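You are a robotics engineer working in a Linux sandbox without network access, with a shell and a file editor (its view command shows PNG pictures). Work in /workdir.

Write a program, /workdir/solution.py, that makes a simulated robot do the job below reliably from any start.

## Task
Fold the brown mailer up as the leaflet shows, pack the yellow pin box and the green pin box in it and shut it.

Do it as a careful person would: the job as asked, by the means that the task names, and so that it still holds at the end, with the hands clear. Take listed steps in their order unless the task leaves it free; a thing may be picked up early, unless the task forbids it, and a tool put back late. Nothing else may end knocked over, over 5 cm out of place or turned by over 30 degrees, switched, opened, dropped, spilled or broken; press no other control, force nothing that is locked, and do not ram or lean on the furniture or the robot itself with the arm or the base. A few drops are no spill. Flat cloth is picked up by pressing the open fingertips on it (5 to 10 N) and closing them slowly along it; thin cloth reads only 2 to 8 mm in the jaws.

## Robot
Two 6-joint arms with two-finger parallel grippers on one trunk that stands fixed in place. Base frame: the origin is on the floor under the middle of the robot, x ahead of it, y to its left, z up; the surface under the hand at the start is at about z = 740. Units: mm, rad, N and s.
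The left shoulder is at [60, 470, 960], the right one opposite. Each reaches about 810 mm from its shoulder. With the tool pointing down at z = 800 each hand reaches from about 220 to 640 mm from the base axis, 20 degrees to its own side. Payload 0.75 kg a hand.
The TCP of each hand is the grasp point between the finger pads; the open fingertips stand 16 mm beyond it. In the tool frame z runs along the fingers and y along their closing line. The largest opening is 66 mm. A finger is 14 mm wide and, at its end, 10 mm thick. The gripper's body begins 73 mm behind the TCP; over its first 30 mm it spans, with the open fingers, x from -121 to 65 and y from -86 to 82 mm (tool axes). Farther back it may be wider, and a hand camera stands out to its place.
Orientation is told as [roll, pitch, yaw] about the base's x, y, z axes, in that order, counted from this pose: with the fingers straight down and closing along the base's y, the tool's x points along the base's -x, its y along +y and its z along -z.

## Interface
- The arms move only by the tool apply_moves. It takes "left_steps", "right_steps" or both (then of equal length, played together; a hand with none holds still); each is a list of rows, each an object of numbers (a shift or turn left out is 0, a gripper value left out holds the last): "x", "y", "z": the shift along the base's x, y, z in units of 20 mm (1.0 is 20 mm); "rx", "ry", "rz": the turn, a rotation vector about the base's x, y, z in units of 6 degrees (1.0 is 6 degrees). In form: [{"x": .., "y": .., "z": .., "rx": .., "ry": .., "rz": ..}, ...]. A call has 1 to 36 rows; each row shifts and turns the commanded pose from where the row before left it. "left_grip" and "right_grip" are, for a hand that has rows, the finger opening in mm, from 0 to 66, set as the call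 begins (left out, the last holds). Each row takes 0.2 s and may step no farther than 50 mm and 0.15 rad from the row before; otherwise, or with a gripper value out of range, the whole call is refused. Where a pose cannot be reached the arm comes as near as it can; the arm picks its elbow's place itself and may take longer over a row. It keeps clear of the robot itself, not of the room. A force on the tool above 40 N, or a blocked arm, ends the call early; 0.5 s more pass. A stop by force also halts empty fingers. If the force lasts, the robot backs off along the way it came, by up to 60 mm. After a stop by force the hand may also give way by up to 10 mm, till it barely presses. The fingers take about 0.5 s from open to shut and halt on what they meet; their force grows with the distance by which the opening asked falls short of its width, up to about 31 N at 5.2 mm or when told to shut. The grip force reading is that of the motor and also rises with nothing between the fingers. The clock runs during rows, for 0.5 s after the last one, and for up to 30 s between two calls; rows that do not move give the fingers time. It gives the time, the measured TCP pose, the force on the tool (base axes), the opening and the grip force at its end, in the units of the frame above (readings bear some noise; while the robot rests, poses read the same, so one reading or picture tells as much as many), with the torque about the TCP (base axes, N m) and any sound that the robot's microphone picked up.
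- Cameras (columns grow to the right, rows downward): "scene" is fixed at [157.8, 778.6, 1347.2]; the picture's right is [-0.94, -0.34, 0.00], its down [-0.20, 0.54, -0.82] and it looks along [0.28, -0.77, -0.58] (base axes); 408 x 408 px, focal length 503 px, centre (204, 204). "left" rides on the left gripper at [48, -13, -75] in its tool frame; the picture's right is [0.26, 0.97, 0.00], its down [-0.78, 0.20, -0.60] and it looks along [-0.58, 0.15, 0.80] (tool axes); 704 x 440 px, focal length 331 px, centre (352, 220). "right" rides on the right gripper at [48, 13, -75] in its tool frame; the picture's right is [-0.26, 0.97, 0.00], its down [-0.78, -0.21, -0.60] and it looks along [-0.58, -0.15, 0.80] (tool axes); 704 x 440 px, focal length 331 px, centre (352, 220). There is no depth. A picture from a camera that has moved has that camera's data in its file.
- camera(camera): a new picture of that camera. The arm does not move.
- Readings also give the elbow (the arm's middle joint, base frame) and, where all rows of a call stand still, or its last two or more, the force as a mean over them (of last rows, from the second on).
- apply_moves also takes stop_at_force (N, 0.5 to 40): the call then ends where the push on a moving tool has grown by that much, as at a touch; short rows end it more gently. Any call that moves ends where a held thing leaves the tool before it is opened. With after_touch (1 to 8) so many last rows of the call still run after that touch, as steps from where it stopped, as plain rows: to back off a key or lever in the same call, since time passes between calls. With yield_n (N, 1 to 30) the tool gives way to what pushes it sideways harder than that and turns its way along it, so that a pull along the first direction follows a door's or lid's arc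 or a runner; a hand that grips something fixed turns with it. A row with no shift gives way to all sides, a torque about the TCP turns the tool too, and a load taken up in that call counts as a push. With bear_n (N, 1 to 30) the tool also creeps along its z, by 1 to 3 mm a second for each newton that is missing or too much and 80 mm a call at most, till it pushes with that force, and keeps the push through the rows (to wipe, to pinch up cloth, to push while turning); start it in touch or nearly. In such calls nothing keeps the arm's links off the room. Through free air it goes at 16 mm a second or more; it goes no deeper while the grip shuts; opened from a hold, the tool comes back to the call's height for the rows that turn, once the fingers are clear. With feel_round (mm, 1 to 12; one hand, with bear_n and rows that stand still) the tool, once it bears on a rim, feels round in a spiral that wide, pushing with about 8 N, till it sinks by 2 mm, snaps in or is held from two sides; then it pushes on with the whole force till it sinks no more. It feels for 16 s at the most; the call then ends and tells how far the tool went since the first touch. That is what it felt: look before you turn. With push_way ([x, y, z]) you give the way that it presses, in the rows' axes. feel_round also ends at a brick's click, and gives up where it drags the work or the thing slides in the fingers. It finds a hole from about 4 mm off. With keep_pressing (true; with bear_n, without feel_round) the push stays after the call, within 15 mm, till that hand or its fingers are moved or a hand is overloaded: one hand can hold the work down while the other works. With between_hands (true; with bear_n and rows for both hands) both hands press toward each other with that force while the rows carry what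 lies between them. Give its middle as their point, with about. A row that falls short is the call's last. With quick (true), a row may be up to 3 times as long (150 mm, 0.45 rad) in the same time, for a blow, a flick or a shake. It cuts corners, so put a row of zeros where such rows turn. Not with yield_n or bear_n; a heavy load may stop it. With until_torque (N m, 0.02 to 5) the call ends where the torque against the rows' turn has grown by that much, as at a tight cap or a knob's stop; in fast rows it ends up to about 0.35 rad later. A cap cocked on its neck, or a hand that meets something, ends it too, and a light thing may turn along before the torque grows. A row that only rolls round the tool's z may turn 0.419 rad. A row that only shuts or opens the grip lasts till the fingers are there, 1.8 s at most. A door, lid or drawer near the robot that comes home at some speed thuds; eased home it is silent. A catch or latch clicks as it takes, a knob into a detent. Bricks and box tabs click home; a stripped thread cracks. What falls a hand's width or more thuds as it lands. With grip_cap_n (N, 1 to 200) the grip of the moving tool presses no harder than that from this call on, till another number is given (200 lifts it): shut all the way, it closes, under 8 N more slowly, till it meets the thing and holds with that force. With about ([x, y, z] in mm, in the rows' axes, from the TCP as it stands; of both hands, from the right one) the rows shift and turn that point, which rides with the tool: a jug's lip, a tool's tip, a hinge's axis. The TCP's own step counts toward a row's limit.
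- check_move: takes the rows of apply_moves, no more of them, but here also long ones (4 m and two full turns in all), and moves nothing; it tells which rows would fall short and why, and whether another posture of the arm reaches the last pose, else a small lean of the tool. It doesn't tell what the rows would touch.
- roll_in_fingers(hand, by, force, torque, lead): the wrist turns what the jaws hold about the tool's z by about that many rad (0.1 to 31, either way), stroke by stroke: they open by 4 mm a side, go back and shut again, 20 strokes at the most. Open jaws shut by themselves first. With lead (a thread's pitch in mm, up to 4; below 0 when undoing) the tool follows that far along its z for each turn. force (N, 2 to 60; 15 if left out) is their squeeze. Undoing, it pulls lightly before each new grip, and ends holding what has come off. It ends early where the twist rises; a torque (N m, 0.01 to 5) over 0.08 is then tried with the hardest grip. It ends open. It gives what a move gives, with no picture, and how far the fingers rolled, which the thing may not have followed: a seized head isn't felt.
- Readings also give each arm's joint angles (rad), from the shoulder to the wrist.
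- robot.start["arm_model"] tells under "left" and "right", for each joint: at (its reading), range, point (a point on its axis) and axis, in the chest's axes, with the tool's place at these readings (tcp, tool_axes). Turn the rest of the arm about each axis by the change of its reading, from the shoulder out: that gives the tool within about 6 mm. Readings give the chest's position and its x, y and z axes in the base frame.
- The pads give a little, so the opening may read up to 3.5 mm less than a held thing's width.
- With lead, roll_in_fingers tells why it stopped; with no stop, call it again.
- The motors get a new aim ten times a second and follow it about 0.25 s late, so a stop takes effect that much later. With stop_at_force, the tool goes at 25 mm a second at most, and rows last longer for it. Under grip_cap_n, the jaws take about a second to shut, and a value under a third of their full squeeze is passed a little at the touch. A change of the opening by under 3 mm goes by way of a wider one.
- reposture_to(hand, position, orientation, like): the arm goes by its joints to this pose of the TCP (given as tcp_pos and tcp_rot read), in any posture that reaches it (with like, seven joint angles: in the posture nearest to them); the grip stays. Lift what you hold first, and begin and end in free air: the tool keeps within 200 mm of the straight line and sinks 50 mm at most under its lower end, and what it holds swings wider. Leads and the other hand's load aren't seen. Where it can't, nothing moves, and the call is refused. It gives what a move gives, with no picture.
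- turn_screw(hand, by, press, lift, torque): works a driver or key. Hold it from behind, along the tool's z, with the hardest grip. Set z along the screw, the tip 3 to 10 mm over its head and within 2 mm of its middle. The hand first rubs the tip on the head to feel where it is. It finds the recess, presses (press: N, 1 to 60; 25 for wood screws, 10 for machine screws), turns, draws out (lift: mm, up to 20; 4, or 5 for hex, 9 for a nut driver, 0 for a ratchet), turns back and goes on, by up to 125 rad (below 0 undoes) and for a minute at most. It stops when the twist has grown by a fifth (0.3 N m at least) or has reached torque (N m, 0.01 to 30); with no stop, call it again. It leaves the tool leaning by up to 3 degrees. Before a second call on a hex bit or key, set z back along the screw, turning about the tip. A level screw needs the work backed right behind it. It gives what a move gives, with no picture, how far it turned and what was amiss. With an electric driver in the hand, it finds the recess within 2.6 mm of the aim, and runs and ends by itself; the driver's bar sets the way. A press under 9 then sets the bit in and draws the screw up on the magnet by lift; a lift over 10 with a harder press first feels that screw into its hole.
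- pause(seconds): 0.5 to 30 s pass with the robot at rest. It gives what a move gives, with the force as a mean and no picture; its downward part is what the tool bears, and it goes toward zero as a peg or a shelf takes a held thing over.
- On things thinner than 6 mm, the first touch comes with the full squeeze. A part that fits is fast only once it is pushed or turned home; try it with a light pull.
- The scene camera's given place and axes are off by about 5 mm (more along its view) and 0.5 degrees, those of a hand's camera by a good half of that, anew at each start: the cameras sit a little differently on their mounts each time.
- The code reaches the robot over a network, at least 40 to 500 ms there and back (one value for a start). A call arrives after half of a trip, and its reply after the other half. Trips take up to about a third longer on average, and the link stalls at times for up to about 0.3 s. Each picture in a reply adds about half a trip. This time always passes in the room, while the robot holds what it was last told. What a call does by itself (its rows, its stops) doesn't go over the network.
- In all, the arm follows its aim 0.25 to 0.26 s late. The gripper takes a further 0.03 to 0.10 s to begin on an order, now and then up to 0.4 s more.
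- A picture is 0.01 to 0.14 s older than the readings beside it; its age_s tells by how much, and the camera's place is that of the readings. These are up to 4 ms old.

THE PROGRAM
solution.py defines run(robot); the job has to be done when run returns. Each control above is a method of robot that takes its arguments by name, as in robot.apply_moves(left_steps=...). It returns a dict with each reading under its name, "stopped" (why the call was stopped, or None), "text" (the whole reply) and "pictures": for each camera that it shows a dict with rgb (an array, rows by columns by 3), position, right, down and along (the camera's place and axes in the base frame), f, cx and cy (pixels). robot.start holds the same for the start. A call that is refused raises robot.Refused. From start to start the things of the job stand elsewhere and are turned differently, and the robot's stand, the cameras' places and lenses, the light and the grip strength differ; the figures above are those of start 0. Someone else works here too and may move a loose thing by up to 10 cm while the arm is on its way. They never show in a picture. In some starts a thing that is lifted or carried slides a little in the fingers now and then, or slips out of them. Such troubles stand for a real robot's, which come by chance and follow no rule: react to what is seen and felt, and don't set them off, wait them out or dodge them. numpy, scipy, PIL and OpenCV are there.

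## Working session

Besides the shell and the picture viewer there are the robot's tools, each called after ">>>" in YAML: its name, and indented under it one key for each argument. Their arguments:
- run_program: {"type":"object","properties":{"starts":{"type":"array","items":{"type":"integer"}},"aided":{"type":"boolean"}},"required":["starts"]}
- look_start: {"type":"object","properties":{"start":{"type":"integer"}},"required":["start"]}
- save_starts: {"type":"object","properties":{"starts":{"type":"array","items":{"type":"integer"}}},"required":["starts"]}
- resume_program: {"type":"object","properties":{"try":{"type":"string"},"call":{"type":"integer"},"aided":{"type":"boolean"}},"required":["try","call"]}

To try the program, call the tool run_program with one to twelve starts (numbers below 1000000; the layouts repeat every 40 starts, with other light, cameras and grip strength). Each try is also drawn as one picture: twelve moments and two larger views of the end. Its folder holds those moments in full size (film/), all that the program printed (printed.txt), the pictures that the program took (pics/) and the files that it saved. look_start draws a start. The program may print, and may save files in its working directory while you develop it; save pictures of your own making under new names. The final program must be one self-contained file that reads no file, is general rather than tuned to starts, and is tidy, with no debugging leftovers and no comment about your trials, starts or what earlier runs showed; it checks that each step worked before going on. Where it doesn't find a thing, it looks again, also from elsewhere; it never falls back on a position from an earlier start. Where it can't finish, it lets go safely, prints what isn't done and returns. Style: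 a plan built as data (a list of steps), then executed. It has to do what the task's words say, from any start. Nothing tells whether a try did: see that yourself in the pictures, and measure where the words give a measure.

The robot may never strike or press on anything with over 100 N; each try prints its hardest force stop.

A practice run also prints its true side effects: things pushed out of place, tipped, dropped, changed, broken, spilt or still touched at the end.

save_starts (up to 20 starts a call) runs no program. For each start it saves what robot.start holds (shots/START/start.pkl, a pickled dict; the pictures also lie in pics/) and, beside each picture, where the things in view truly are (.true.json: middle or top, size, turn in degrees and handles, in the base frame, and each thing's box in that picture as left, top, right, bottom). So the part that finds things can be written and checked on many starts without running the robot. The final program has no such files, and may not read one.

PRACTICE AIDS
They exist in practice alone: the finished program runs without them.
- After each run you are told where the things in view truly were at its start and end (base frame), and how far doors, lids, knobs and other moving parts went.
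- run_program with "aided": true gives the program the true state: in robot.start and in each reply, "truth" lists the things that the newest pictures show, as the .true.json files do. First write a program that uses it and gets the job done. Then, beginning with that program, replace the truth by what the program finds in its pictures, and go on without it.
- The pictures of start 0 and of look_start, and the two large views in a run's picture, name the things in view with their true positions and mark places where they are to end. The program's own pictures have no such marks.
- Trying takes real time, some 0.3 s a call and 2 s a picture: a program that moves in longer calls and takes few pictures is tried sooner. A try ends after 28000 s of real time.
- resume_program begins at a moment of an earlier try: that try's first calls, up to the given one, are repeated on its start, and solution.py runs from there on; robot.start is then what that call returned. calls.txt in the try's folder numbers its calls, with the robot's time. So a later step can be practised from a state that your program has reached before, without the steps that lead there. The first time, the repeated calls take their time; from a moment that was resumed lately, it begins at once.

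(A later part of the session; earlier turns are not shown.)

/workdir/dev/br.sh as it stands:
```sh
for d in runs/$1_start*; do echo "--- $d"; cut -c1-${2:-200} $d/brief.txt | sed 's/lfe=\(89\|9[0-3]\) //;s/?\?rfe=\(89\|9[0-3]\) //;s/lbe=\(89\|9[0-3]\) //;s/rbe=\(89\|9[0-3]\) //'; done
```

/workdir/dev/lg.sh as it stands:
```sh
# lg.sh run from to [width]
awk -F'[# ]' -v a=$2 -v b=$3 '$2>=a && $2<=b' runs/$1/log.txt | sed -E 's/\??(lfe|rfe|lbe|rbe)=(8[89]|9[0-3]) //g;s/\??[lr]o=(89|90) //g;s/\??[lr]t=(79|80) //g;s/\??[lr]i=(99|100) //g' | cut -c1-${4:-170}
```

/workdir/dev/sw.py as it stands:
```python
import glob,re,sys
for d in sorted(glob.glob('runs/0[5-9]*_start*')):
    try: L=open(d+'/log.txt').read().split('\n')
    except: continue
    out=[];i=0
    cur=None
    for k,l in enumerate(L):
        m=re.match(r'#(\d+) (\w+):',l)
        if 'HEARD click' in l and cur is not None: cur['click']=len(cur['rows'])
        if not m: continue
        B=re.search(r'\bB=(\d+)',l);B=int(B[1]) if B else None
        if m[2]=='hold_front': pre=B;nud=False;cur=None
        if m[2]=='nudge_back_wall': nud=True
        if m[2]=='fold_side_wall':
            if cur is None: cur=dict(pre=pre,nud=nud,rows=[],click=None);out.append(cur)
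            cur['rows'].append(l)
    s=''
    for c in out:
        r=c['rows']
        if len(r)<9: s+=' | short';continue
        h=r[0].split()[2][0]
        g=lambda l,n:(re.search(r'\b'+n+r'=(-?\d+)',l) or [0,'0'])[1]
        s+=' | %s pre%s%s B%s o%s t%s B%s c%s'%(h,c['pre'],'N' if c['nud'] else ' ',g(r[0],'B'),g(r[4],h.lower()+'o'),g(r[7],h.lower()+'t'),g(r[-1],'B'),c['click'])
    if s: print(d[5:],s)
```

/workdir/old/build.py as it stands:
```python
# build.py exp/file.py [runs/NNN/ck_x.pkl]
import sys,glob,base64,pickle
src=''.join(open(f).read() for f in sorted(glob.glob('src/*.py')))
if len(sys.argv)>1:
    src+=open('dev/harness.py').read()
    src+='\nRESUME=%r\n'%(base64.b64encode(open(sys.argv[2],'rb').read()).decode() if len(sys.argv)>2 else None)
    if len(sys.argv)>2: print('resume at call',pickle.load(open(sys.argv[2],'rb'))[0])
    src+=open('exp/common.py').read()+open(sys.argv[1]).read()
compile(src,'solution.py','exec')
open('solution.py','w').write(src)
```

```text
truly, at the start (base frame, mm): brown mailer middle [353.0, -51.0, 741.0], turned -125.0 degrees; yellow pin box middle [325.0, 360.0, 748.0], turned 158.0 degrees; brown mailer inside top [356.0, -54.0, 743.0], turned -125.0 degrees; green pin box middle [317.0, -284.0, 748.0], turned 34.0 degrees; brown mailer left front ear middle [354.0, 85.0, 741.0], turned to -0.0 degrees (shut 90.0, open 0.0); brown mailer left outer wall middle [423.0, 47.0, 741.0], turned to -0.0 degrees (shut 90.0, open 0.0); brown mailer left wall top middle [441.0, 73.0, 741.0], turned to -0.0 degrees (shut 90.0, open 0.0); brown mailer right outer wall middle [282.0, -150.0, 741.0], turned to -0.0 degrees (shut 90.0, open 0.0); brown mailer right back ear middle [351.0, -188.0, 741.0], turned to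 0.0 degrees (shut 90.0, open 0.0); brown mailer left inner wall middle [458.0, 97.0, 741.0], turned to -0.0 degrees (shut 90.0, open 0.0); brown mailer right wall top middle [265.0, -175.0, 741.0], turned to -0.0 degrees (shut 90.0, open 0.0); brown mailer front wall middle [288.0, -6.0, 741.0], turned to 0.0 degrees (shut 90.0, open 0.0); brown mailer right inner wall middle [247.0, -199.0, 741.0], turned to -0.0 degrees (shut 90.0, open 0.0); brown mailer back wall middle [417.0, -97.0, 741.0], turned to -0.0 degrees (shut 90.0, open 0.0); brown mailer right front ear middle [224.0, -98.0, 741.0], turned to -0.0 degrees (shut 90.0, open 0.0); brown mailer right lid wing middle [421.0, -225.0, 741.0], turned to 0.0 degrees (shut 90.0, open 0.0)
truly, at the end (base frame, mm): brown mailer middle [356.0, -26.0, 741.0], turned -86.0 degrees; brown mailer right wall top middle [362.0, -116.0, 797.0], turned to 80.4 degrees (shut 90.0, open 0.0); brown mailer left wall top middle [350.0, 64.0, 797.0], turned to 80.5 degrees (shut 90.0, open 0.0); brown mailer right outer wall middle [363.0, -120.0, 769.0], turned to 89.6 degrees (shut 90.0, open 0.0); brown mailer left outer wall middle [349.0, 67.0, 769.0], turned to 89.6 degrees (shut 90.0, open 0.0); brown mailer right inner wall middle [362.0, -113.0, 771.0], turned to 98.7 degrees (shut 90.0, open 0.0); brown mailer left inner wall middle [350.0, 60.0, 771.0], turned to 98.7 degrees (shut 90.0, open 0.0); brown mailer lid middle [356.0, -26.0, 794.0], turned to 91.2 degrees (shut 90.0, open 0.0); brown mailer front wall middle [304.0, -30.0, 769.0], turned to 89.0 degrees (shut 90.0, open 0.0); brown mailer tuck flap middle [307.0, -30.0, 768.0], turned to 88.3 degrees (shut 90.0, open 0.0); brown mailer back wall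 middle [407.0, -23.0, 769.0], turned to 91.4 degrees (shut 90.0, open 0.0); leaflet middle [710.0, 51.0, 873.0], turned -89.0 degrees
truly, parts that move: brown mailer left front ear turns from 90 (shut) to 0 (open) degrees: -0 at the start, -33.5 to 172 on the way, 89.4 at the end; brown mailer left outer wall turns from 90 (shut) to 0 (open) degrees: -0 at the start, -0.1 to 90.5 on the way, 89.6 at the end; brown mailer left wall top turns from 90 (shut) to 0 (open) degrees: -0 at the start, -0 to 99.3 on the way, 80.5 at the end; brown mailer right outer wall turns from 90 (shut) to 0 (open) degrees: -0 at the start, -0.1 to 90.5 on the way, 89.6 at the end; brown mailer right back ear turns from 90 (shut) to 0 (open) degrees: 0 at the start, -38.5 to 172 on the way, 89.5 at the end; brown mailer left inner wall turns from 90 (shut) to 0 (open) degrees: -0 at the start, -0 to 111.6 on the way, 98.7 at the end; brown mailer right wall top turns from 90 (shut) to 0 (open) degrees: -0 at the start, -0 to 98.9 on the way, 80.4 at the end; brown mailer front wall turns from 90 (shut) to 0 (open) degrees: 0 at the start, 0 to 148.5 on the way, 89 at the end
DONE

start 36: the program ran to its end; ended at 718 s after 412 calls; force stops 0; side effects: none; picture: runs/071_start36/film.png
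truly, at the start (base frame, mm): brown mailer middle [357.0, -146.0, 741.0], turned -119.0 degrees; yellow pin box middle [402.0, 175.0, 748.0], turned -156.0 degrees; brown mailer inside top [360.0, -148.0, 743.0], turned -119.0 degrees; green pin box middle [449.0, -547.0, 748.0], turned -147.0 degrees; brown mailer left front ear middle [344.0, -10.0, 741.0], turned to -0.0 degrees (shut 90.0, open 0.0); brown mailer front wall middle [288.0, -107.0, 741.0], turned to 0.0 degrees (shut 90.0, open 0.0); brown mailer left outer wall middle [416.0, -40.0, 741.0], turned to -0.0 degrees (shut 90.0, open 0.0); brown mailer left wall top middle [431.0, -13.0, 741.0], turned to -0.0 degrees (shut 90.0, open 0.0); brown mailer left inner wall middle [446.0, 13.0, 741.0], turned to -0.0 degrees (shut 90.0, open 0.0); brown mailer right front ear middle [234.0, -206.0, 741.0], turned to -0.0 degrees (shut 90.0, open 0.0); brown mailer left back ear middle [479.0, -86.0, 741.0], turned to 0.0 degrees (shut 90.0, open 0.0); brown mailer back wall middle [426.0, -184.0, 741.0], turned to -0.0 degrees (shut 90.0, open 0.0); brown mailer right outer wall middle [298.0, -251.0, 741.0], turned to -0.0 degrees (shut 90.0, open 0.0); brown mailer right back ear middle [370.0, -282.0, 741.0], turned to 0.0 degrees (shut 90.0, open 0.0); brown mailer right lid wing middle [444.0, -311.0, 741.0], turned to 0.0 degrees (shut 90.0, open 0.0); brown mailer right inner wall middle [268.0, -304.0, 741.0], turned to -0.0 degrees (shut 90.0, open 0.0)
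truly, at the end (base frame, mm): brown mailer middle [358.0, -18.0, 741.0], turned -87.0 degrees; brown mailer left wall top middle [352.0, 72.0, 797.0], turned to 79.8 degrees (shut 90.0, open 0.0); brown mailer right wall top middle [363.0, -108.0, 797.0], turned to 79.4 degrees (shut 90.0, open 0.0); brown mailer left outer wall middle [352.0, 75.0, 769.0], turned to 89.6 degrees (shut 90.0, open 0.0); brown mailer right outer wall middle [363.0, -111.0, 769.0], turned to 89.6 degrees (shut 90.0, open 0.0); brown mailer left inner wall middle [353.0, 68.0, 771.0], turned to 99.3 degrees (shut 90.0, open 0.0); brown mailer right inner wall middle [362.0, -104.0, 771.0], turned to 99.8 degrees (shut 90.0, open 0.0); brown mailer left lid wing middle [354.0, 60.0, 775.0], turned to 100.4 degrees (shut 90.0, open 0.0); brown mailer lid middle [358.0, -18.0, 794.0], turned to 91.2 degrees (shut 90.0, open 0.0); brown mailer front wall middle [306.0, -21.0, 769.0], turned to 89.1 degrees (shut 90.0, open 0.0); brown mailer back wall middle [408.0, -15.0, 769.0], turned to 91.4 degrees (shut 90.0, open 0.0); leaflet middle [751.0, -115.0, 873.0], turned -86.0 degrees
truly, parts that move: brown mailer left front ear turns from 90 (shut) to 0 (open) degrees: -0 at the start, -49.3 to 172 on the way, 89.4 at the end; brown mailer front wall turns from 90 (shut) to 0 (open) degrees: 0 at the start, 0 to 147 on the way, 89.1 at the end; brown mailer left outer wall turns from 90 (shut) to 0 (open) degrees: -0 at the start, -0.1 to 90.5 on the way, 89.6 at the end; brown mailer left wall top turns from 90 (shut) to 0 (open) degrees: -0 at the start, -0 to 99.3 on the way, 79.8 at the end; brown mailer left inner wall turns from 90 (shut) to 0 (open) degrees: -0 at the start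, -0 to 113.6 on the way, 99.3 at the end; brown mailer right front ear turns from 90 (shut) to 0 (open) degrees: -0 at the start, -28.3 to 172 on the way, 89.4 at the end; brown mailer left back ear turns from 90 (shut) to 0 (open) degrees: 0 at the start, -37.2 to 172 on the way, 89.5 at the end; brown mailer back wall turns from 90 (shut) to 0 (open) degrees: -0 at the start, -0.1 to 149 on the way, 91.4 at the end
DONE

start 37: the program ran to its end; ended at 810 s after 408 calls; force stops 0; side effects: none; picture: runs/071_start37/film.png
truly, at the start (base frame, mm): brown mailer middle [370.0, -165.0, 741.0], turned -69.0 degrees; yellow pin box middle [495.0, 203.0, 748.0], turned -148.0 degrees; brown mailer inside top [374.0, -164.0, 743.0], turned -69.0 degrees; green pin box middle [365.0, -455.0, 748.0], turned 8.0 degrees; brown mailer left inner wall middle [304.0, 4.0, 741.0], turned to -0.0 degrees (shut 90.0, open 0.0); brown mailer left wall top middle [314.0, -24.0, 741.0], turned to -0.0 degrees (shut 90.0, open 0.0); brown mailer left back ear middle [401.0, -33.0, 741.0], turned to 0.0 degrees (shut 90.0, open 0.0); brown mailer left outer wall middle [326.0, -53.0, 741.0], turned to -0.0 degrees (shut 90.0, open 0.0); brown mailer left lid wing middle [479.0, -13.0, 741.0], turned to 0.0 degrees (shut 90.0, open 0.0); brown mailer left front ear middle [257.0, -89.0, 741.0], turned to -0.0 degrees (shut 90.0, open 0.0); brown mailer back wall middle [444.0, -137.0, 741.0], turned to -0.0 degrees (shut 90.0, open 0.0); brown mailer lid middle [516.0, -108.0, 741.0], turned to -0.0 degrees (shut 90.0, open 0.0); brown mailer front wall middle [297.0, -194.0, 741.0], turned to 0.0 degrees (shut 90.0, open 0.0); brown mailer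 right inner wall middle [436.0, -335.0, 741.0], turned to -0.0 degrees (shut 90.0, open 0.0); brown mailer right wall top middle [425.0, -307.0, 741.0], turned to -0.0 degrees (shut 90.0, open 0.0); brown mailer tuck flap middle [584.0, -82.0, 741.0], turned to -0.0 degrees (shut 90.0, open 0.0)
truly, at the end (base frame, mm): brown mailer middle [347.0, -11.0, 741.0], turned -84.0 degrees; brown mailer left wall top middle [337.0, 79.0, 797.0], turned to 80.1 degrees (shut 90.0, open 0.0); brown mailer right wall top middle [357.0, -101.0, 797.0], turned to 80.0 degrees (shut 90.0, open 0.0); brown mailer left outer wall middle [337.0, 82.0, 769.0], turned to 89.6 degrees (shut 90.0, open 0.0); brown mailer right outer wall middle [357.0, -104.0, 769.0], turned to 89.6 degrees (shut 90.0, open 0.0); brown mailer left inner wall middle [338.0, 75.0, 771.0], turned to 99.1 degrees (shut 90.0, open 0.0); brown mailer right inner wall middle [356.0, -97.0, 771.0], turned to 99.1 degrees (shut 90.0, open 0.0); brown mailer lid middle [347.0, -11.0, 795.0], turned to 90.1 degrees (shut 90.0, open 0.0); brown mailer tuck flap middle [298.0, -16.0, 770.0], turned to 89.5 degrees (shut 90.0, open 0.0); brown mailer front wall middle [295.0, -17.0, 769.0], turned to 89.0 degrees (shut 90.0, open 0.0); brown mailer back wall middle [398.0, -6.0, 769.0], turned to 91.4 degrees (shut 90.0, open 0.0); leaflet middle [748.0, -181.0, 873.0], turned -89.0 degrees
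truly, parts that move: brown mailer left inner wall turns from 90 (shut) to 0 (open) degrees: -0 at the start, -0 to 113.6 on the way, 99.1 at the end; brown mailer left wall top turns from 90 (shut) to 0 (open) degrees: -0 at the start, -0.4 to 99.1 on the way, 80.1 at the end; brown mailer left back ear turns from 90 (shut) to 0 (open) degrees: 0 at the start, -34.9 to 172 on the way, 89.5 at the end; brown mailer left outer wall turns from 90 (shut) to 0 (open) degrees: -0 at the start, -0.1 to 90.5 on the way, 89.6 at the end; brown mailer left lid wing turns from 90 (shut) to 0 (open) degrees: 0 at the start, -10.8 to 172 on the way, 99.9 at the end; brown mailer left front ear turns from 90 (shut) to 0 (open) degrees: -0 at the start, -55.1 to 172 on the way, 89.4 at the end; brown mailer back wall turns from 90 (shut) to 0 (open) degrees: -0 at the start, -0 to 147.5 on the way, 91.4 at the end; brown mailer lid turns from 90 (shut) to 0 (open) degrees: -0 at the start, -11.2 to 90.1 on the way, 90.1 at the end
DONE

start 39: the program ran to its end; ended at 753 s after 411 calls; force stops 0; side effects: none; picture: runs/071_start39/film.png
truly, at the start (base frame, mm): brown mailer middle [330.0, -141.0, 741.0], turned -85.0 degrees; yellow pin box middle [422.0, 122.0, 748.0], turned -146.0 degrees; brown mailer inside top [334.0, -140.0, 743.0], turned -85.0 degrees; green pin box middle [486.0, -475.0, 748.0], turned -1.0 degrees; brown mailer left inner wall middle [314.0, 40.0, 741.0], turned to -0.0 degrees (shut 90.0, open 0.0); brown mailer left wall top middle [316.0, 10.0, 741.0], turned to -0.0 degrees (shut 90.0, open 0.0); brown mailer left outer wall middle [319.0, -20.0, 741.0], turned to -0.0 degrees (shut 90.0, open 0.0); brown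 mailer left back ear middle [397.0, -22.0, 741.0], turned to 0.0 degrees (shut 90.0, open 0.0); brown mailer right inner wall middle [345.0, -322.0, 741.0], turned to -0.0 degrees (shut 90.0, open 0.0); brown mailer left front ear middle [243.0, -36.0, 741.0], turned to -0.0 degrees (shut 90.0, open 0.0); brown mailer right wall top middle [343.0, -292.0, 741.0], turned to -0.0 degrees (shut 90.0, open 0.0); brown mailer left lid wing middle [477.0, -26.0, 741.0], turned to 0.0 degrees (shut 90.0, open 0.0); brown mailer right front ear middle [262.0, -259.0, 741.0], turned to -0.0 degrees (shut 90.0, open 0.0); brown mailer right outer wall middle [340.0, -261.0, 741.0], turned to -0.0 degrees (shut 90.0, open 0.0); brown mailer back wall middle [408.0, -134.0, 741.0], turned to -0.0 degrees (shut 90.0, open 0.0); brown mailer right back ear middle [417.0, -246.0, 741.0], turned to 0.0 degrees (shut 90.0, open 0.0)
truly, at the end (base frame, mm): brown mailer middle [343.0, -20.0, 741.0], turned -89.0 degrees; brown mailer left wall top middle [341.0, 70.0, 797.0], turned to 79.6 degrees (shut 90.0, open 0.0); brown mailer right wall top middle [345.0, -110.0, 797.0], turned to 79.9 degrees (shut 90.0, open 0.0); brown mailer left outer wall middle [341.0, 74.0, 769.0], turned to 89.6 degrees (shut 90.0, open 0.0); brown mailer right outer wall middle [345.0, -113.0, 769.0], turned to 89.6 degrees (shut 90.0, open 0.0); brown mailer left inner wall middle [341.0, 67.0, 771.0], turned to 99.5 degrees (shut 90.0, open 0.0); brown mailer right inner wall middle [345.0, -106.0, 771.0], turned to 99.2 degrees (shut 90.0, open 0.0); brown mailer lid middle [344.0, -20.0, 795.0], turned to 90.1 degrees (shut 90.0, open 0.0); brown mailer front wall middle [291.0, -21.0, 769.0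], turned to 89.0 degrees (shut 90.0, open 0.0); brown mailer back wall middle [394.0, -19.0, 769.0], turned to 91.4 degrees (shut 90.0, open 0.0); leaflet middle [749.0, -194.0, 873.0], turned -90.0 degrees
truly, parts that move: brown mailer left inner wall turns from 90 (shut) to 0 (open) degrees: -0 at the start, -0 to 114.6 on the way, 99.5 at the end; brown mailer left wall top turns from 90 (shut) to 0 (open) degrees: -0 at the start, -0 to 99 on the way, 79.6 at the end; brown mailer left outer wall turns from 90 (shut) to 0 (open) degrees: -0 at the start, -0.1 to 90.5 on the way, 89.6 at the end; brown mailer left back ear turns from 90 (shut) to 0 (open) degrees: 0 at the start, -38.2 to 172 on the way, 89.5 at the end; brown mailer right inner wall turns from 90 (shut) to 0 (open) degrees: -0 at the start, -0.1 to 114.8 on the way, 99.2 at the end; brown mailer left front ear turns from 90 (shut) to 0 (open) degrees: -0 at the start, -46.1 to 172 on the way, 89.4 at the end; brown mailer right wall top turns from 90 (shut) to 0 (open) degrees: -0 at the start, -0 to 98.8 on the way, 79.9 at the end; brown mailer left lid wing turns from 90 (shut) to 0 (open) degrees: 0 at the start, -31.1 to 172 on the way, 99.6 at the end
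DONE

start 0: the program ran to its end; ended at 717 s after 412 calls; force stops 0; side effects: none; picture: runs/071_start0/film.png
truly, at the start (base frame, mm): brown mailer middle [300.0, 71.0, 741.0], turned -81.0 degrees; yellow pin box middle [385.0, 315.0, 748.0], turned -108.0 degrees; brown mailer inside top [304.0, 71.0, 743.0], turned -81.0 degrees; green pin box middle [259.0, -239.0, 748.0], turned -54.0 degrees; brown mailer right inner wall middle [327.0, -109.0, 741.0], turned to -0.0 degrees (shut 90.0, open 0.0); brown mailer right wall top middle [322.0, -79.0, 741.0], turned to -0.0 degrees (shut 90.0, open 0.0); brown mailer left back ear middle [360.0, 193.0, 741.0], turned to 0.0 degrees (shut 90.0, open 0.0); brown mailer right outer wall middle [318.0, -49.0, 741.0], turned to -0.0 degrees (shut 90.0, open 0.0); brown mailer left lid wing middle [440.0, 195.0, 741.0], turned to 0.0 degrees (shut 90.0, open 0.0); brown mailer right back ear middle [393.0, -29.0, 741.0], turned to 0.0 degrees (shut 90.0, open 0.0); brown mailer left outer wall middle [282.0, 191.0, 741.0], turned to -0.0 degrees (shut 90.0, open 0.0); brown mailer left wall top middle [277.0, 221.0, 741.0], turned to -0.0 degrees (shut 90.0, open 0.0); brown mailer right front ear middle [240.0, -52.0, 741.0], turned to -0.0 degrees (shut 90.0, open 0.0); brown mailer left inner wall middle [273.0, 251.0, 741.0], turned to -0.0 degrees (shut 90.0, open 0.0); brown mailer back wall middle [378.0, 83.0, 741.0], turned to -0.0 degrees (shut 90.0, open 0.0); brown mailer lid middle [454.0, 94.0, 741.0], turned to -0.0 degrees (shut 90.0, open 0.0)
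truly, at the end (base frame, mm): brown mailer middle [360.0, -33.0, 741.0], turned -91.0 degrees; brown mailer right wall top middle [358.0, -123.0, 797.0], turned to 79.1 degrees (shut 90.0, open 0.0); brown mailer left wall top middle [362.0, 57.0, 797.0], turned to 79.5 degrees (shut 90.0, open 0.0); brown mailer right outer wall middle [358.0, -126.0, 769.0], turned to 89.6 degrees (shut 90.0, open 0.0); brown mailer left outer wall middle [362.0, 61.0, 769.0], turned to 89.6 degrees (shut 90.0, open 0.0); brown mailer right inner wall middle [358.0, -119.0, 771.0], turned to 100.0 degrees (shut 90.0, open 0.0); brown mailer left inner wall middle [362.0, 54.0, 771.0], turned to 99.6 degrees (shut 90.0, open 0.0); brown mailer lid middle [360.0, -33.0, 794.0], turned to 91.2 degrees (shut 90.0, open 0.0); brown mailer front wall middle [308.0, -32.0, 769.0], turned to 88.6 degrees (shut 90.0, open 0.0); brown mailer back wall middle [411.0, -34.0, 769.0], turned to 91.4 degrees (shut 90.0, open 0.0); leaflet middle [706.0, 120.0, 873.0], turned -88.0 degrees
truly, parts that move: brown mailer right inner wall turns from 90 (shut) to 0 (open) degrees: -0 at the start, -0 to 113.2 on the way, 100 at the end; brown mailer right wall top turns from 90 (shut) to 0 (open) degrees: -0 at the start, -0.1 to 98.5 on the way, 79.1 at the end; brown mailer left back ear turns from 90 (shut) to 0 (open) degrees: 0 at the start, -40.2 to 172 on the way, 89.5 at the end; brown mailer right outer wall turns from 90 (shut) to 0 (open) degrees: -0 at the start, -0.1 to 90.5 on the way, 89.6 at the end; brown mailer left lid wing turns from 90 (shut) to 0 (open) degrees: 0 at the start, -35.6 to 172 on the way, 99.1 at the end; brown mailer right back ear turns from 90 (shut) to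 0 (open) degrees: 0 at the start, -37.2 to 172 on the way, 89.5 at the end; brown mailer left outer wall turns from 90 (shut) to 0 (open) degrees: -0 at the start, -0.1 to 90.6 on the way, 89.6 at the end; brown mailer left wall top turns from 90 (shut) to 0 (open) degrees: -0 at the start, -0.1 to 98.8 on the way, 79.5 at the end
DONE
```

```bash
cd /workdir; bash dev/br.sh 071 150 | grep -v "^18 \|^19 "; python dev/sw.py | grep ^071
```

```text
--- runs/071_start0
#174 fit err (-1.3,1.1) 0.3 q0.87 lw:-18/0
--- runs/071_start27
#99 fit err (1.2,3.0) -0.1 q0.54 
#99 fit err (0.7,2.6) -0.2 q0.84 T:23/0
#99 fit err (1.2,3.0) -0.1 q0.54 
--- runs/071_start36
--- runs/071_start37
#99 fit err (-0.1,2.5) -1.0 q0.75 T:18/0
#99 fit err (-0.1,2.6) -1.0 q0.73 T:18/0
--- runs/071_start39
#304 yellow pin err (16,-2) 0
--- runs/071_start70
--- runs/071_start71
#12 yellow pin err (7,3) -8
--- runs/071_start72
#12 yellow pin err (-16,7) -90
#32 TROUBLE the green pin box has slipped out ['park:1669', 'carry:1641']  M=(306,-8,741)/7/0
2 reen pin box aside #53 t93 x2  M=(306,-8,741)/7/0
#327 TROUBLE the right hand has missed the green pin box ['pack:1688', 'pick:1634', 'pinch:978'] ?F=90 ?B=90 lo=90 lt=79 
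#337 green pin err (4,-16) 1
13  the green pin box #353 t688 x2 ?F=90 ?B=90 lo=90 lt=79 li=100 ro=90 rt=79 ri=100 lw=-6 rw=3 M=(358,-19,741)/1/0
--- runs/071_start73
#19 TROUBLE the yellow pin box has slipped out ['park:1669', 'carry:1641']  M=(366,-154,741)/10/0
#31 TROUBLE the left hand has missed the yellow pin box ['park:1666', 'pick:1634', 'pinch:978']  M=(366,-154,741)/10/0
1 llow pin box aside #50 t83 x3  M=(366,-154,741)/10/0
#333 TROUBLE the yellow pin box has slipped out ['pack:1699', 'carry:1641'] F=90 B=88 ?lo=90 lt=79 li=100 ro=90 rt=80 ?ri=
12 the yellow pin box #359 t611 x2 ?F=90 ?B=88 lo=90 lt=80 li=99 ro=90 rt=80 ri=100 lw=-5 M=(354,-21,741)/1/0
--- runs/071_start74
--- runs/071_start75
#316 TROUBLE the green pin box has slipped out ['pack:1699', 'carry:1641'] F=90 B=89 ?lo=90 lt=80 ?li=99 ro=90 rt=80 ri=9
#326 green pin err (-4,-25) -1
13  the green pin box #345 t588 x2 ?F=90 ?B=89 lo=90 lt=80 li=99 ro=90 rt=80 ri=99 lw=-5 rw=2 M=(359,-28,741)/0/0
```

View /workdir/runs/071_start73/film.png

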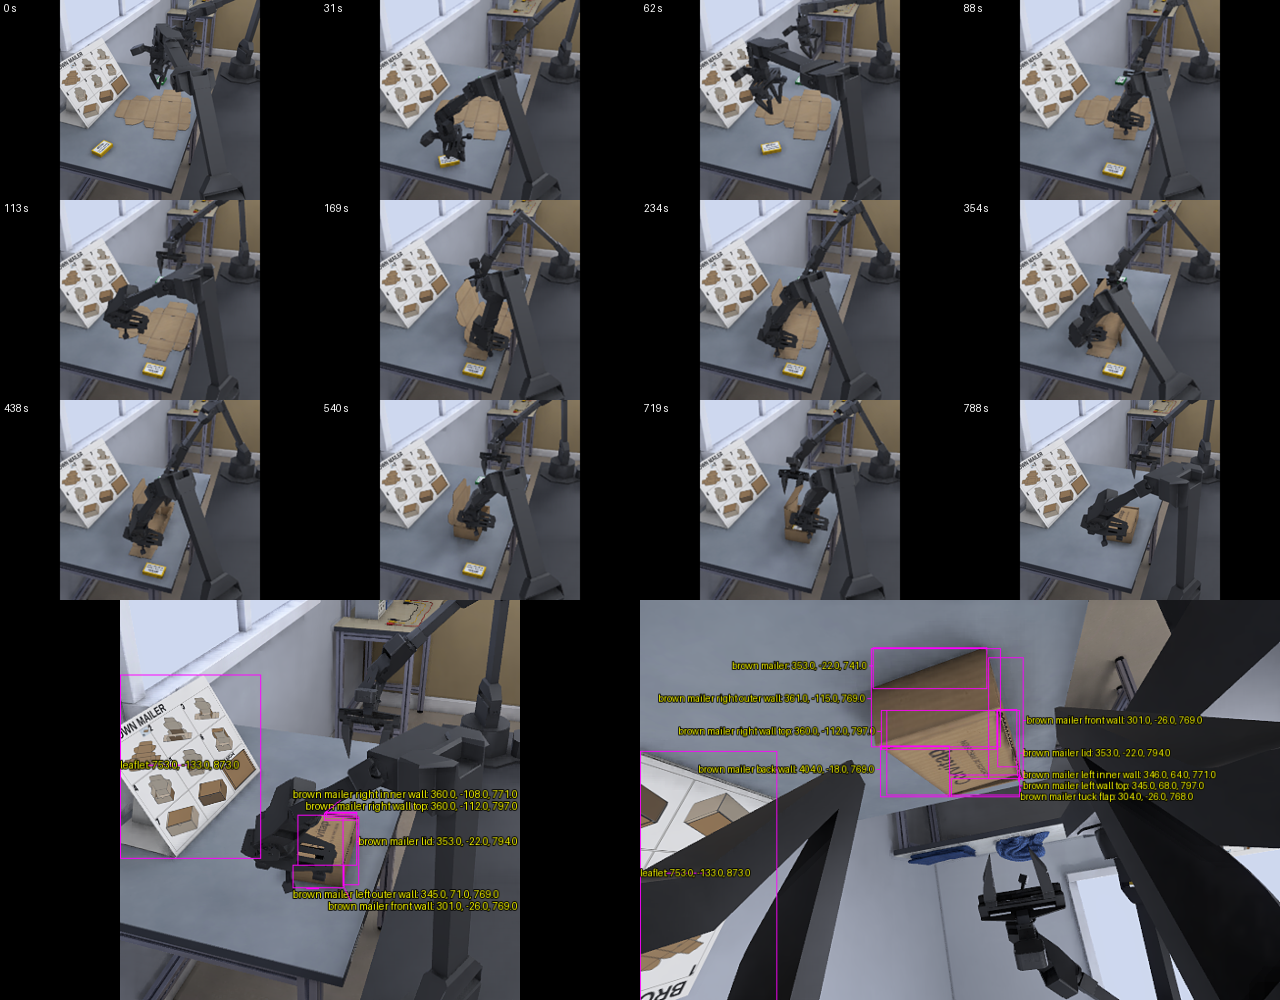

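```bash
cd /workdir && f(){ bash dev/lg.sh $1 $2 $3 120; echo; }; f 071_start72 26 33; f 071_start73 14 32; f 071_start73 328 334; f 071_start75 311 317; ls /workdir/dev/*.png /workdir/exp | head -40
```

```text
#26 pick:1624 R(118,-233,75) e(-1,0,0) F(-17,-8,1) w66 |  M=(306,-8,741)/7/0
#27 green pin err (-1,-1) -1
#28 pick:1630 R(119,-233,26) e(-1,-1,-0) F(5,3,4) w66 |  M=(306,-8,741)/7/0
#29 pick:1631 R(121,-233,5) e(1,0,0) F(-12,-8,5) w66 |  M=(306,-8,741)/7/0
#30 pick:1634 R(121,-232,5) e(2,0,0) F(-14,-7,5) w47 |  M=(306,-8,741)/7/0
#31 STOP stopped in row 8 (right hand): the held thing left the tool; the comma
#31 park:1669 R(83,-241,33) e(0,0,0) F(-15,-8,3) w0 |  M=(306,-8,741)/7/0
#32 park:1669 R(-22,-268,23) e(0,1,-5) F(13,5,-7) w0 |  M=(306,-8,741)/7/0
#33 get_clear:1807 L(42,255,77) e(2,-2,2) F(2,-2,0) w66 R(-23,-268,23) e(-1,1,-5) F(12,6,-7) w24 |  M=(306,-8,741)/7/0

#14 yellow pin err (-1,4) 0
#15 pick:1630 L(237,306,26) e(0,0,-0) F(-13,8,5) w66 |  M=(366,-154,741)/10/0
#16 pick:1631 L(238,306,4) e(0,0,-1) F(-17,11,5) w66 |  M=(366,-154,741)/10/0
#17 pick:1634 L(238,305,3) e(1,0,-2) F(-16,11,4) w47 |  M=(366,-154,741)/10/0
#18 STOP stopped in row 16 (left hand): the held thing left the tool; the comma
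#18 park:1669 L(56,378,32) e(0,0,0) F(-10,9,2) w0 |  M=(366,-154,741)/10/0
#19 park:1669 L(31,387,24) e(18,-6,-4) F(10,-9,-7) w0 |  M=(366,-154,741)/10/0
#20 get_clear:1807 L(30,388,25) e(17,-5,-3) F(5,-4,-7) w24 R(-57,-174,110) e(-1,0,-0) F(2,1,3) w66 |  M=(366,-154,741)/1
#21 get_clear:1816 L(45,385,77) e(0,-1,-1) F(-2,1,-8) w24 |  M=(366,-154,741)/10/0
#22 get_clear:1816 L(46,386,120) e(0,0,-0) F(-2,0,-8) w24 |  M=(366,-154,741)/10/0
#23 look_around:1015 L(76,371,255) e(-2,0,-2) F(-12,11,-6) w66 R(-4,-81,252) e(0,0,-6) F(-13,-6,-5) w66 |  M=(366,-154,7
#26 yellow pin err (-2,2) 0
#27 pick:1624 L(116,358,73) e(0,2,-2) F(3,-2,5) w66 |  M=(366,-154,741)/10/0
#28 yellow pin err (-4,2) 0
#29 pick:1630 L(114,357,26) e(0,1,-0) F(3,-2,5) w66 |  M=(366,-154,741)/10/0
#30 pick:1631 L(114,356,4) e(0,0,-1) F(-8,10,5) w66 |  M=(366,-154,741)/10/0
#31 pick:1634 L(115,354,4) e(1,-2,-1) F(-5,6,5) w0 |  M=(366,-154,741)/10/0
#32 get_clear:1807 L(115,354,4) e(1,-2,-1) F(0,0,1) w24 R(-3,-80,252) e(1,2,-5) F(-6,-2,-1) w66 |  M=(366,-154,741)/10/0
== 18 tuck the lid in #452 t773 x1 F=89 B=91 L=85 T=94 lw=99 rw=100 M=(353,-22,741)/5/0
== 19 press the lid home #462 t787 x1 F=89 B=91 L=91 T=88 lw=99 rw=100 M=(353,-22,741)/5/0

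#328 pick:1630 L(-42,260,26) e(-1,1,-1) F(3,-3,5) w66 | ?F=90 ?B=88 lw=-5 M=(353,-24,741)/0/0
#329 pick:1631 L(-41,258,4) e(0,-1,-1) F(-8,7,5) w66 | ?F=90 ?B=88 lw=-5 M=(353,-24,741)/0/0
#330 pick:1634 L(-41,258,4) e(0,-1,-1) F(-5,4,6) w47 | ?F=90 ?B=88 lw=-5 M=(353,-24,741)/0/0
#331 STOP stopped in row 9 (left hand): the held thing left the tool; the comman
#331 pack:1699 L(-41,289,47) e(0,0,0) F(7,-5,-1) w0 | ?F=90 ?B=88 lw=-5 M=(353,-24,741)/0/0
#332 pack:1699 L(-42,291,49) e(-1,1,1) F(10,-8,-6) w0 | ?F=90 ?B=88 lw=-5 M=(353,-24,741)/0/0
#333 pack:1699 L(-26,160,47) e(-1,0,-1) F(-6,10,3) w0 | F=90 B=88 lw=-5 M=(353,-24,741)/0/0
#334 get_clear:1807 L(-26,160,47) e(-1,0,-1) F(1,1,-0) w24 R(-20,-218,140) e(0,-1,-0) F(0,0,0) w65 | F=90 B=88 lw=-5 M=(

#311 pick:1630 R(-49,-271,26) e(-1,0,-1) F(-11,-6,6) w66 | ?F=90 ?B=89 lw=-5 rw=2 M=(359,-25,741)/0/0
#312 pick:1631 R(-47,-270,7) e(0,1,1) F(-8,-4,6) w66 | ?F=90 ?B=89 lw=-5 rw=2 M=(359,-25,741)/0/0
#313 pick:1634 R(-46,-270,6) e(1,1,1) F(-12,-7,8) w48 | ?F=90 ?B=89 lw=-5 rw=2 M=(359,-25,741)/0/0
#314 STOP stopped in row 8 (right hand): the held thing left the tool; the comma
#314 pack:1699 R(-45,-290,48) e(0,0,0) F(7,4,1) w0 | ?F=90 ?B=89 lw=-5 rw=2 M=(359,-25,741)/0/0
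#315 pack:1699 R(-49,-292,47) e(-2,-2,-1) F(11,9,-7) w0 | ?F=90 ?B=89 lw=-5 rw=2 M=(359,-25,741)/0/0
#316 pack:1699 R(-25,-158,48) e(0,2,-0) F(-7,-11,2) w0 | F=90 B=89 lw=-5 rw=2 M=(359,-25,741)/0/0
#317 get_clear:1807 L(-20,213,143) e(0,1,3) F(1,-1,1) w66 R(-25,-158,48) e(0,2,-0) F(2,3,-0) w24 | F=90 B=89 lw=-5 rw=2 

/workdir/dev/m.png
/workdir/dev/m0.png
/workdir/dev/m12.png
/workdir/dev/m24.png
/workdir/dev/m36.png
/workdir/dev/ortho.png
/workdir/dev/s.png
/workdir/dev/s2.png

/workdir/exp:
```

```bash
cd /workdir && grep -h -A1 "left the tool" runs/0[5-7]*_start*/log.txt | grep -B1 -E " (pack|park):" | grep -v '^--' | cut -c1-90 | paste - - | sed 's/STOP stopped in//;s/: the held thing left the tool; the comm[a-z]*//' ; grep -n "carry(job" src/h_pins.py; grep -c . runs/0[5-7]*_start*/log.txt | wc -l
```

```text
#294  row 8 (left hand)	#294 pack:1565 L(-39,288,48) e(0,0,0) F(7,-5,1) w0 | ?F=90 ?B=91 ?L=-2 lfe=90 rfe=90 lbe=9
#331  row 34 (left hand)	#331 pack:1565 L(-20,245,40) e(0,0,0) F(9,-10,-8) w0 | ?F=90 B=91 L=-2 ?lfe=90 ?rfe=90 lbe
#370  row 10 (right hand)	#370 pack:1565 R(-58,-357,49) e(0,0,0) F(-11,-6,2) w0 | F=90 B=91 L=-2 ?lfe=90 rfe=90 ?lbe
#302  row 2 (left hand)	#302 pack:1573 L(-24,159,53) e(0,0,0) F(3,-3,4) w0 | F=90 ?B=84 lfe=89 rfe=89 lbe=90 ?rbe=
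#266  row 8 (left hand)	#266 pack:1594 L(-43,288,48) e(0,0,0) F(6,-5,0) w0 | ?F=90 ?B=88 lfe=90 ?rfe=89 lbe=89 rbe
#324  row 19 (right hand)	#324 pack:1659 R(-26,-161,47) e(0,0,0) F(2,3,-0) w0 | F=90 ?B=84 lfe=89 rfe=89 ?lbe=89 rbe
#31  row 8 (right hand)	#31 park:1669 R(83,-241,33) e(0,0,0) F(-15,-8,3) w0 |  M=(306,-8,741)/7/0
#18  row 16 (left hand)	#18 park:1669 L(56,378,32) e(0,0,0) F(-10,9,2) w0 |  M=(366,-154,741)/10/0
#331  row 9 (left hand)	#331 pack:1699 L(-41,289,47) e(0,0,0) F(7,-5,-1) w0 | ?F=90 ?B=88 lfe=89 rfe=89 lbe=89 rbe
#314  row 8 (right hand)	#314 pack:1699 R(-45,-290,48) e(0,0,0) F(7,4,1) w0 | ?F=90 ?B=89 lfe=89 rfe=89 lbe=89 rbe=
69:def carry(job, name, hand, way, **options):
100:    carry(job, name, hand, [grasp(pin, spin, lean, roll, 28), grasp(middle, spin / 2, lean, roll, 28),
102:    carry(job, name, hand, grasp(spot, 0, lean, roll, 6), step=6)
130:    carry(job, name, hand, [grasp(pin, spin, lean, roll, 48), pose(x, y, 48, spin),
132:    carry(job, name, hand, [pose(-20, 145, 78), pose(-8, half, 78)], step=25)
133:    carry(job, name, hand, pose(4, half, floor + 28), step=12, settle=1.5)
70
```

```bash
cd /workdir && ls runs/071_start73/pics | head -12; ls runs/071_start73/film; python - <<'E'
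import cv2,glob,numpy as np
f=sorted(glob.glob('runs/071_start73/film/*'))
print([(x,cv2.imread(x).shape) for x in f[:3]])
E
```

```text
000_left.json
000_left.png
000_right.json
000_right.png
000_scene.json
000_scene.png
002_left.json
002_left.png
003_right.json
003_right.png
006_left.json
006_left.png
00_0s.png
01_31s.png
02_62s.png
03_88s.png
04_113s.png
05_169s.png
06_234s.png
07_354s.png
08_438s.png
09_540s.png
10_719s.png
11_788s.png
[('runs/071_start73/film/00_0s.png', (400, 640, 3)), ('runs/071_start73/film/01_31s.png', (400, 640, 3)), ('runs/071_start73/film/02_62s.png', (400, 640, 3))]
```

```bash
cd /workdir && ls && wc -l src/*.py && cat dev/build.py
```

```text
dev
exp
old
pics
runs
shots
solution.py
src
start0
  252 src/a_kin.py
  125 src/b_hands.py
  226 src/c_vision.py
   78 src/d_mailer.py
  225 src/e_sight.py
  663 src/g_job.py
  162 src/h_pins.py
  154 src/i_plan.py
 1885 total
# build.py [MODE [STOP [runs/NNN/ck_x.pkl]]]   MODE: truth | see ; no args: the plain program
import sys,glob,base64,pickle
src=''.join(open(f).read() for f in sorted(glob.glob('src/*.py')))
if len(sys.argv)>1:
    ck=sys.argv[3] if len(sys.argv)>3 else None
    src+='\nMODE=%r;STOP=%d\n'%(sys.argv[1],int(sys.argv[2]) if len(sys.argv)>2 else 99)
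    src+=open('dev/harness.py').read()
    src+='\nRESUME=%r\n'%(base64.b64encode(open(ck,'rb').read()).decode() if ck else None)
    if ck: print('resume at call',pickle.load(open(ck,'rb'))[0])
compile(src,'solution.py','exec')
open('solution.py','w').write(src)
```

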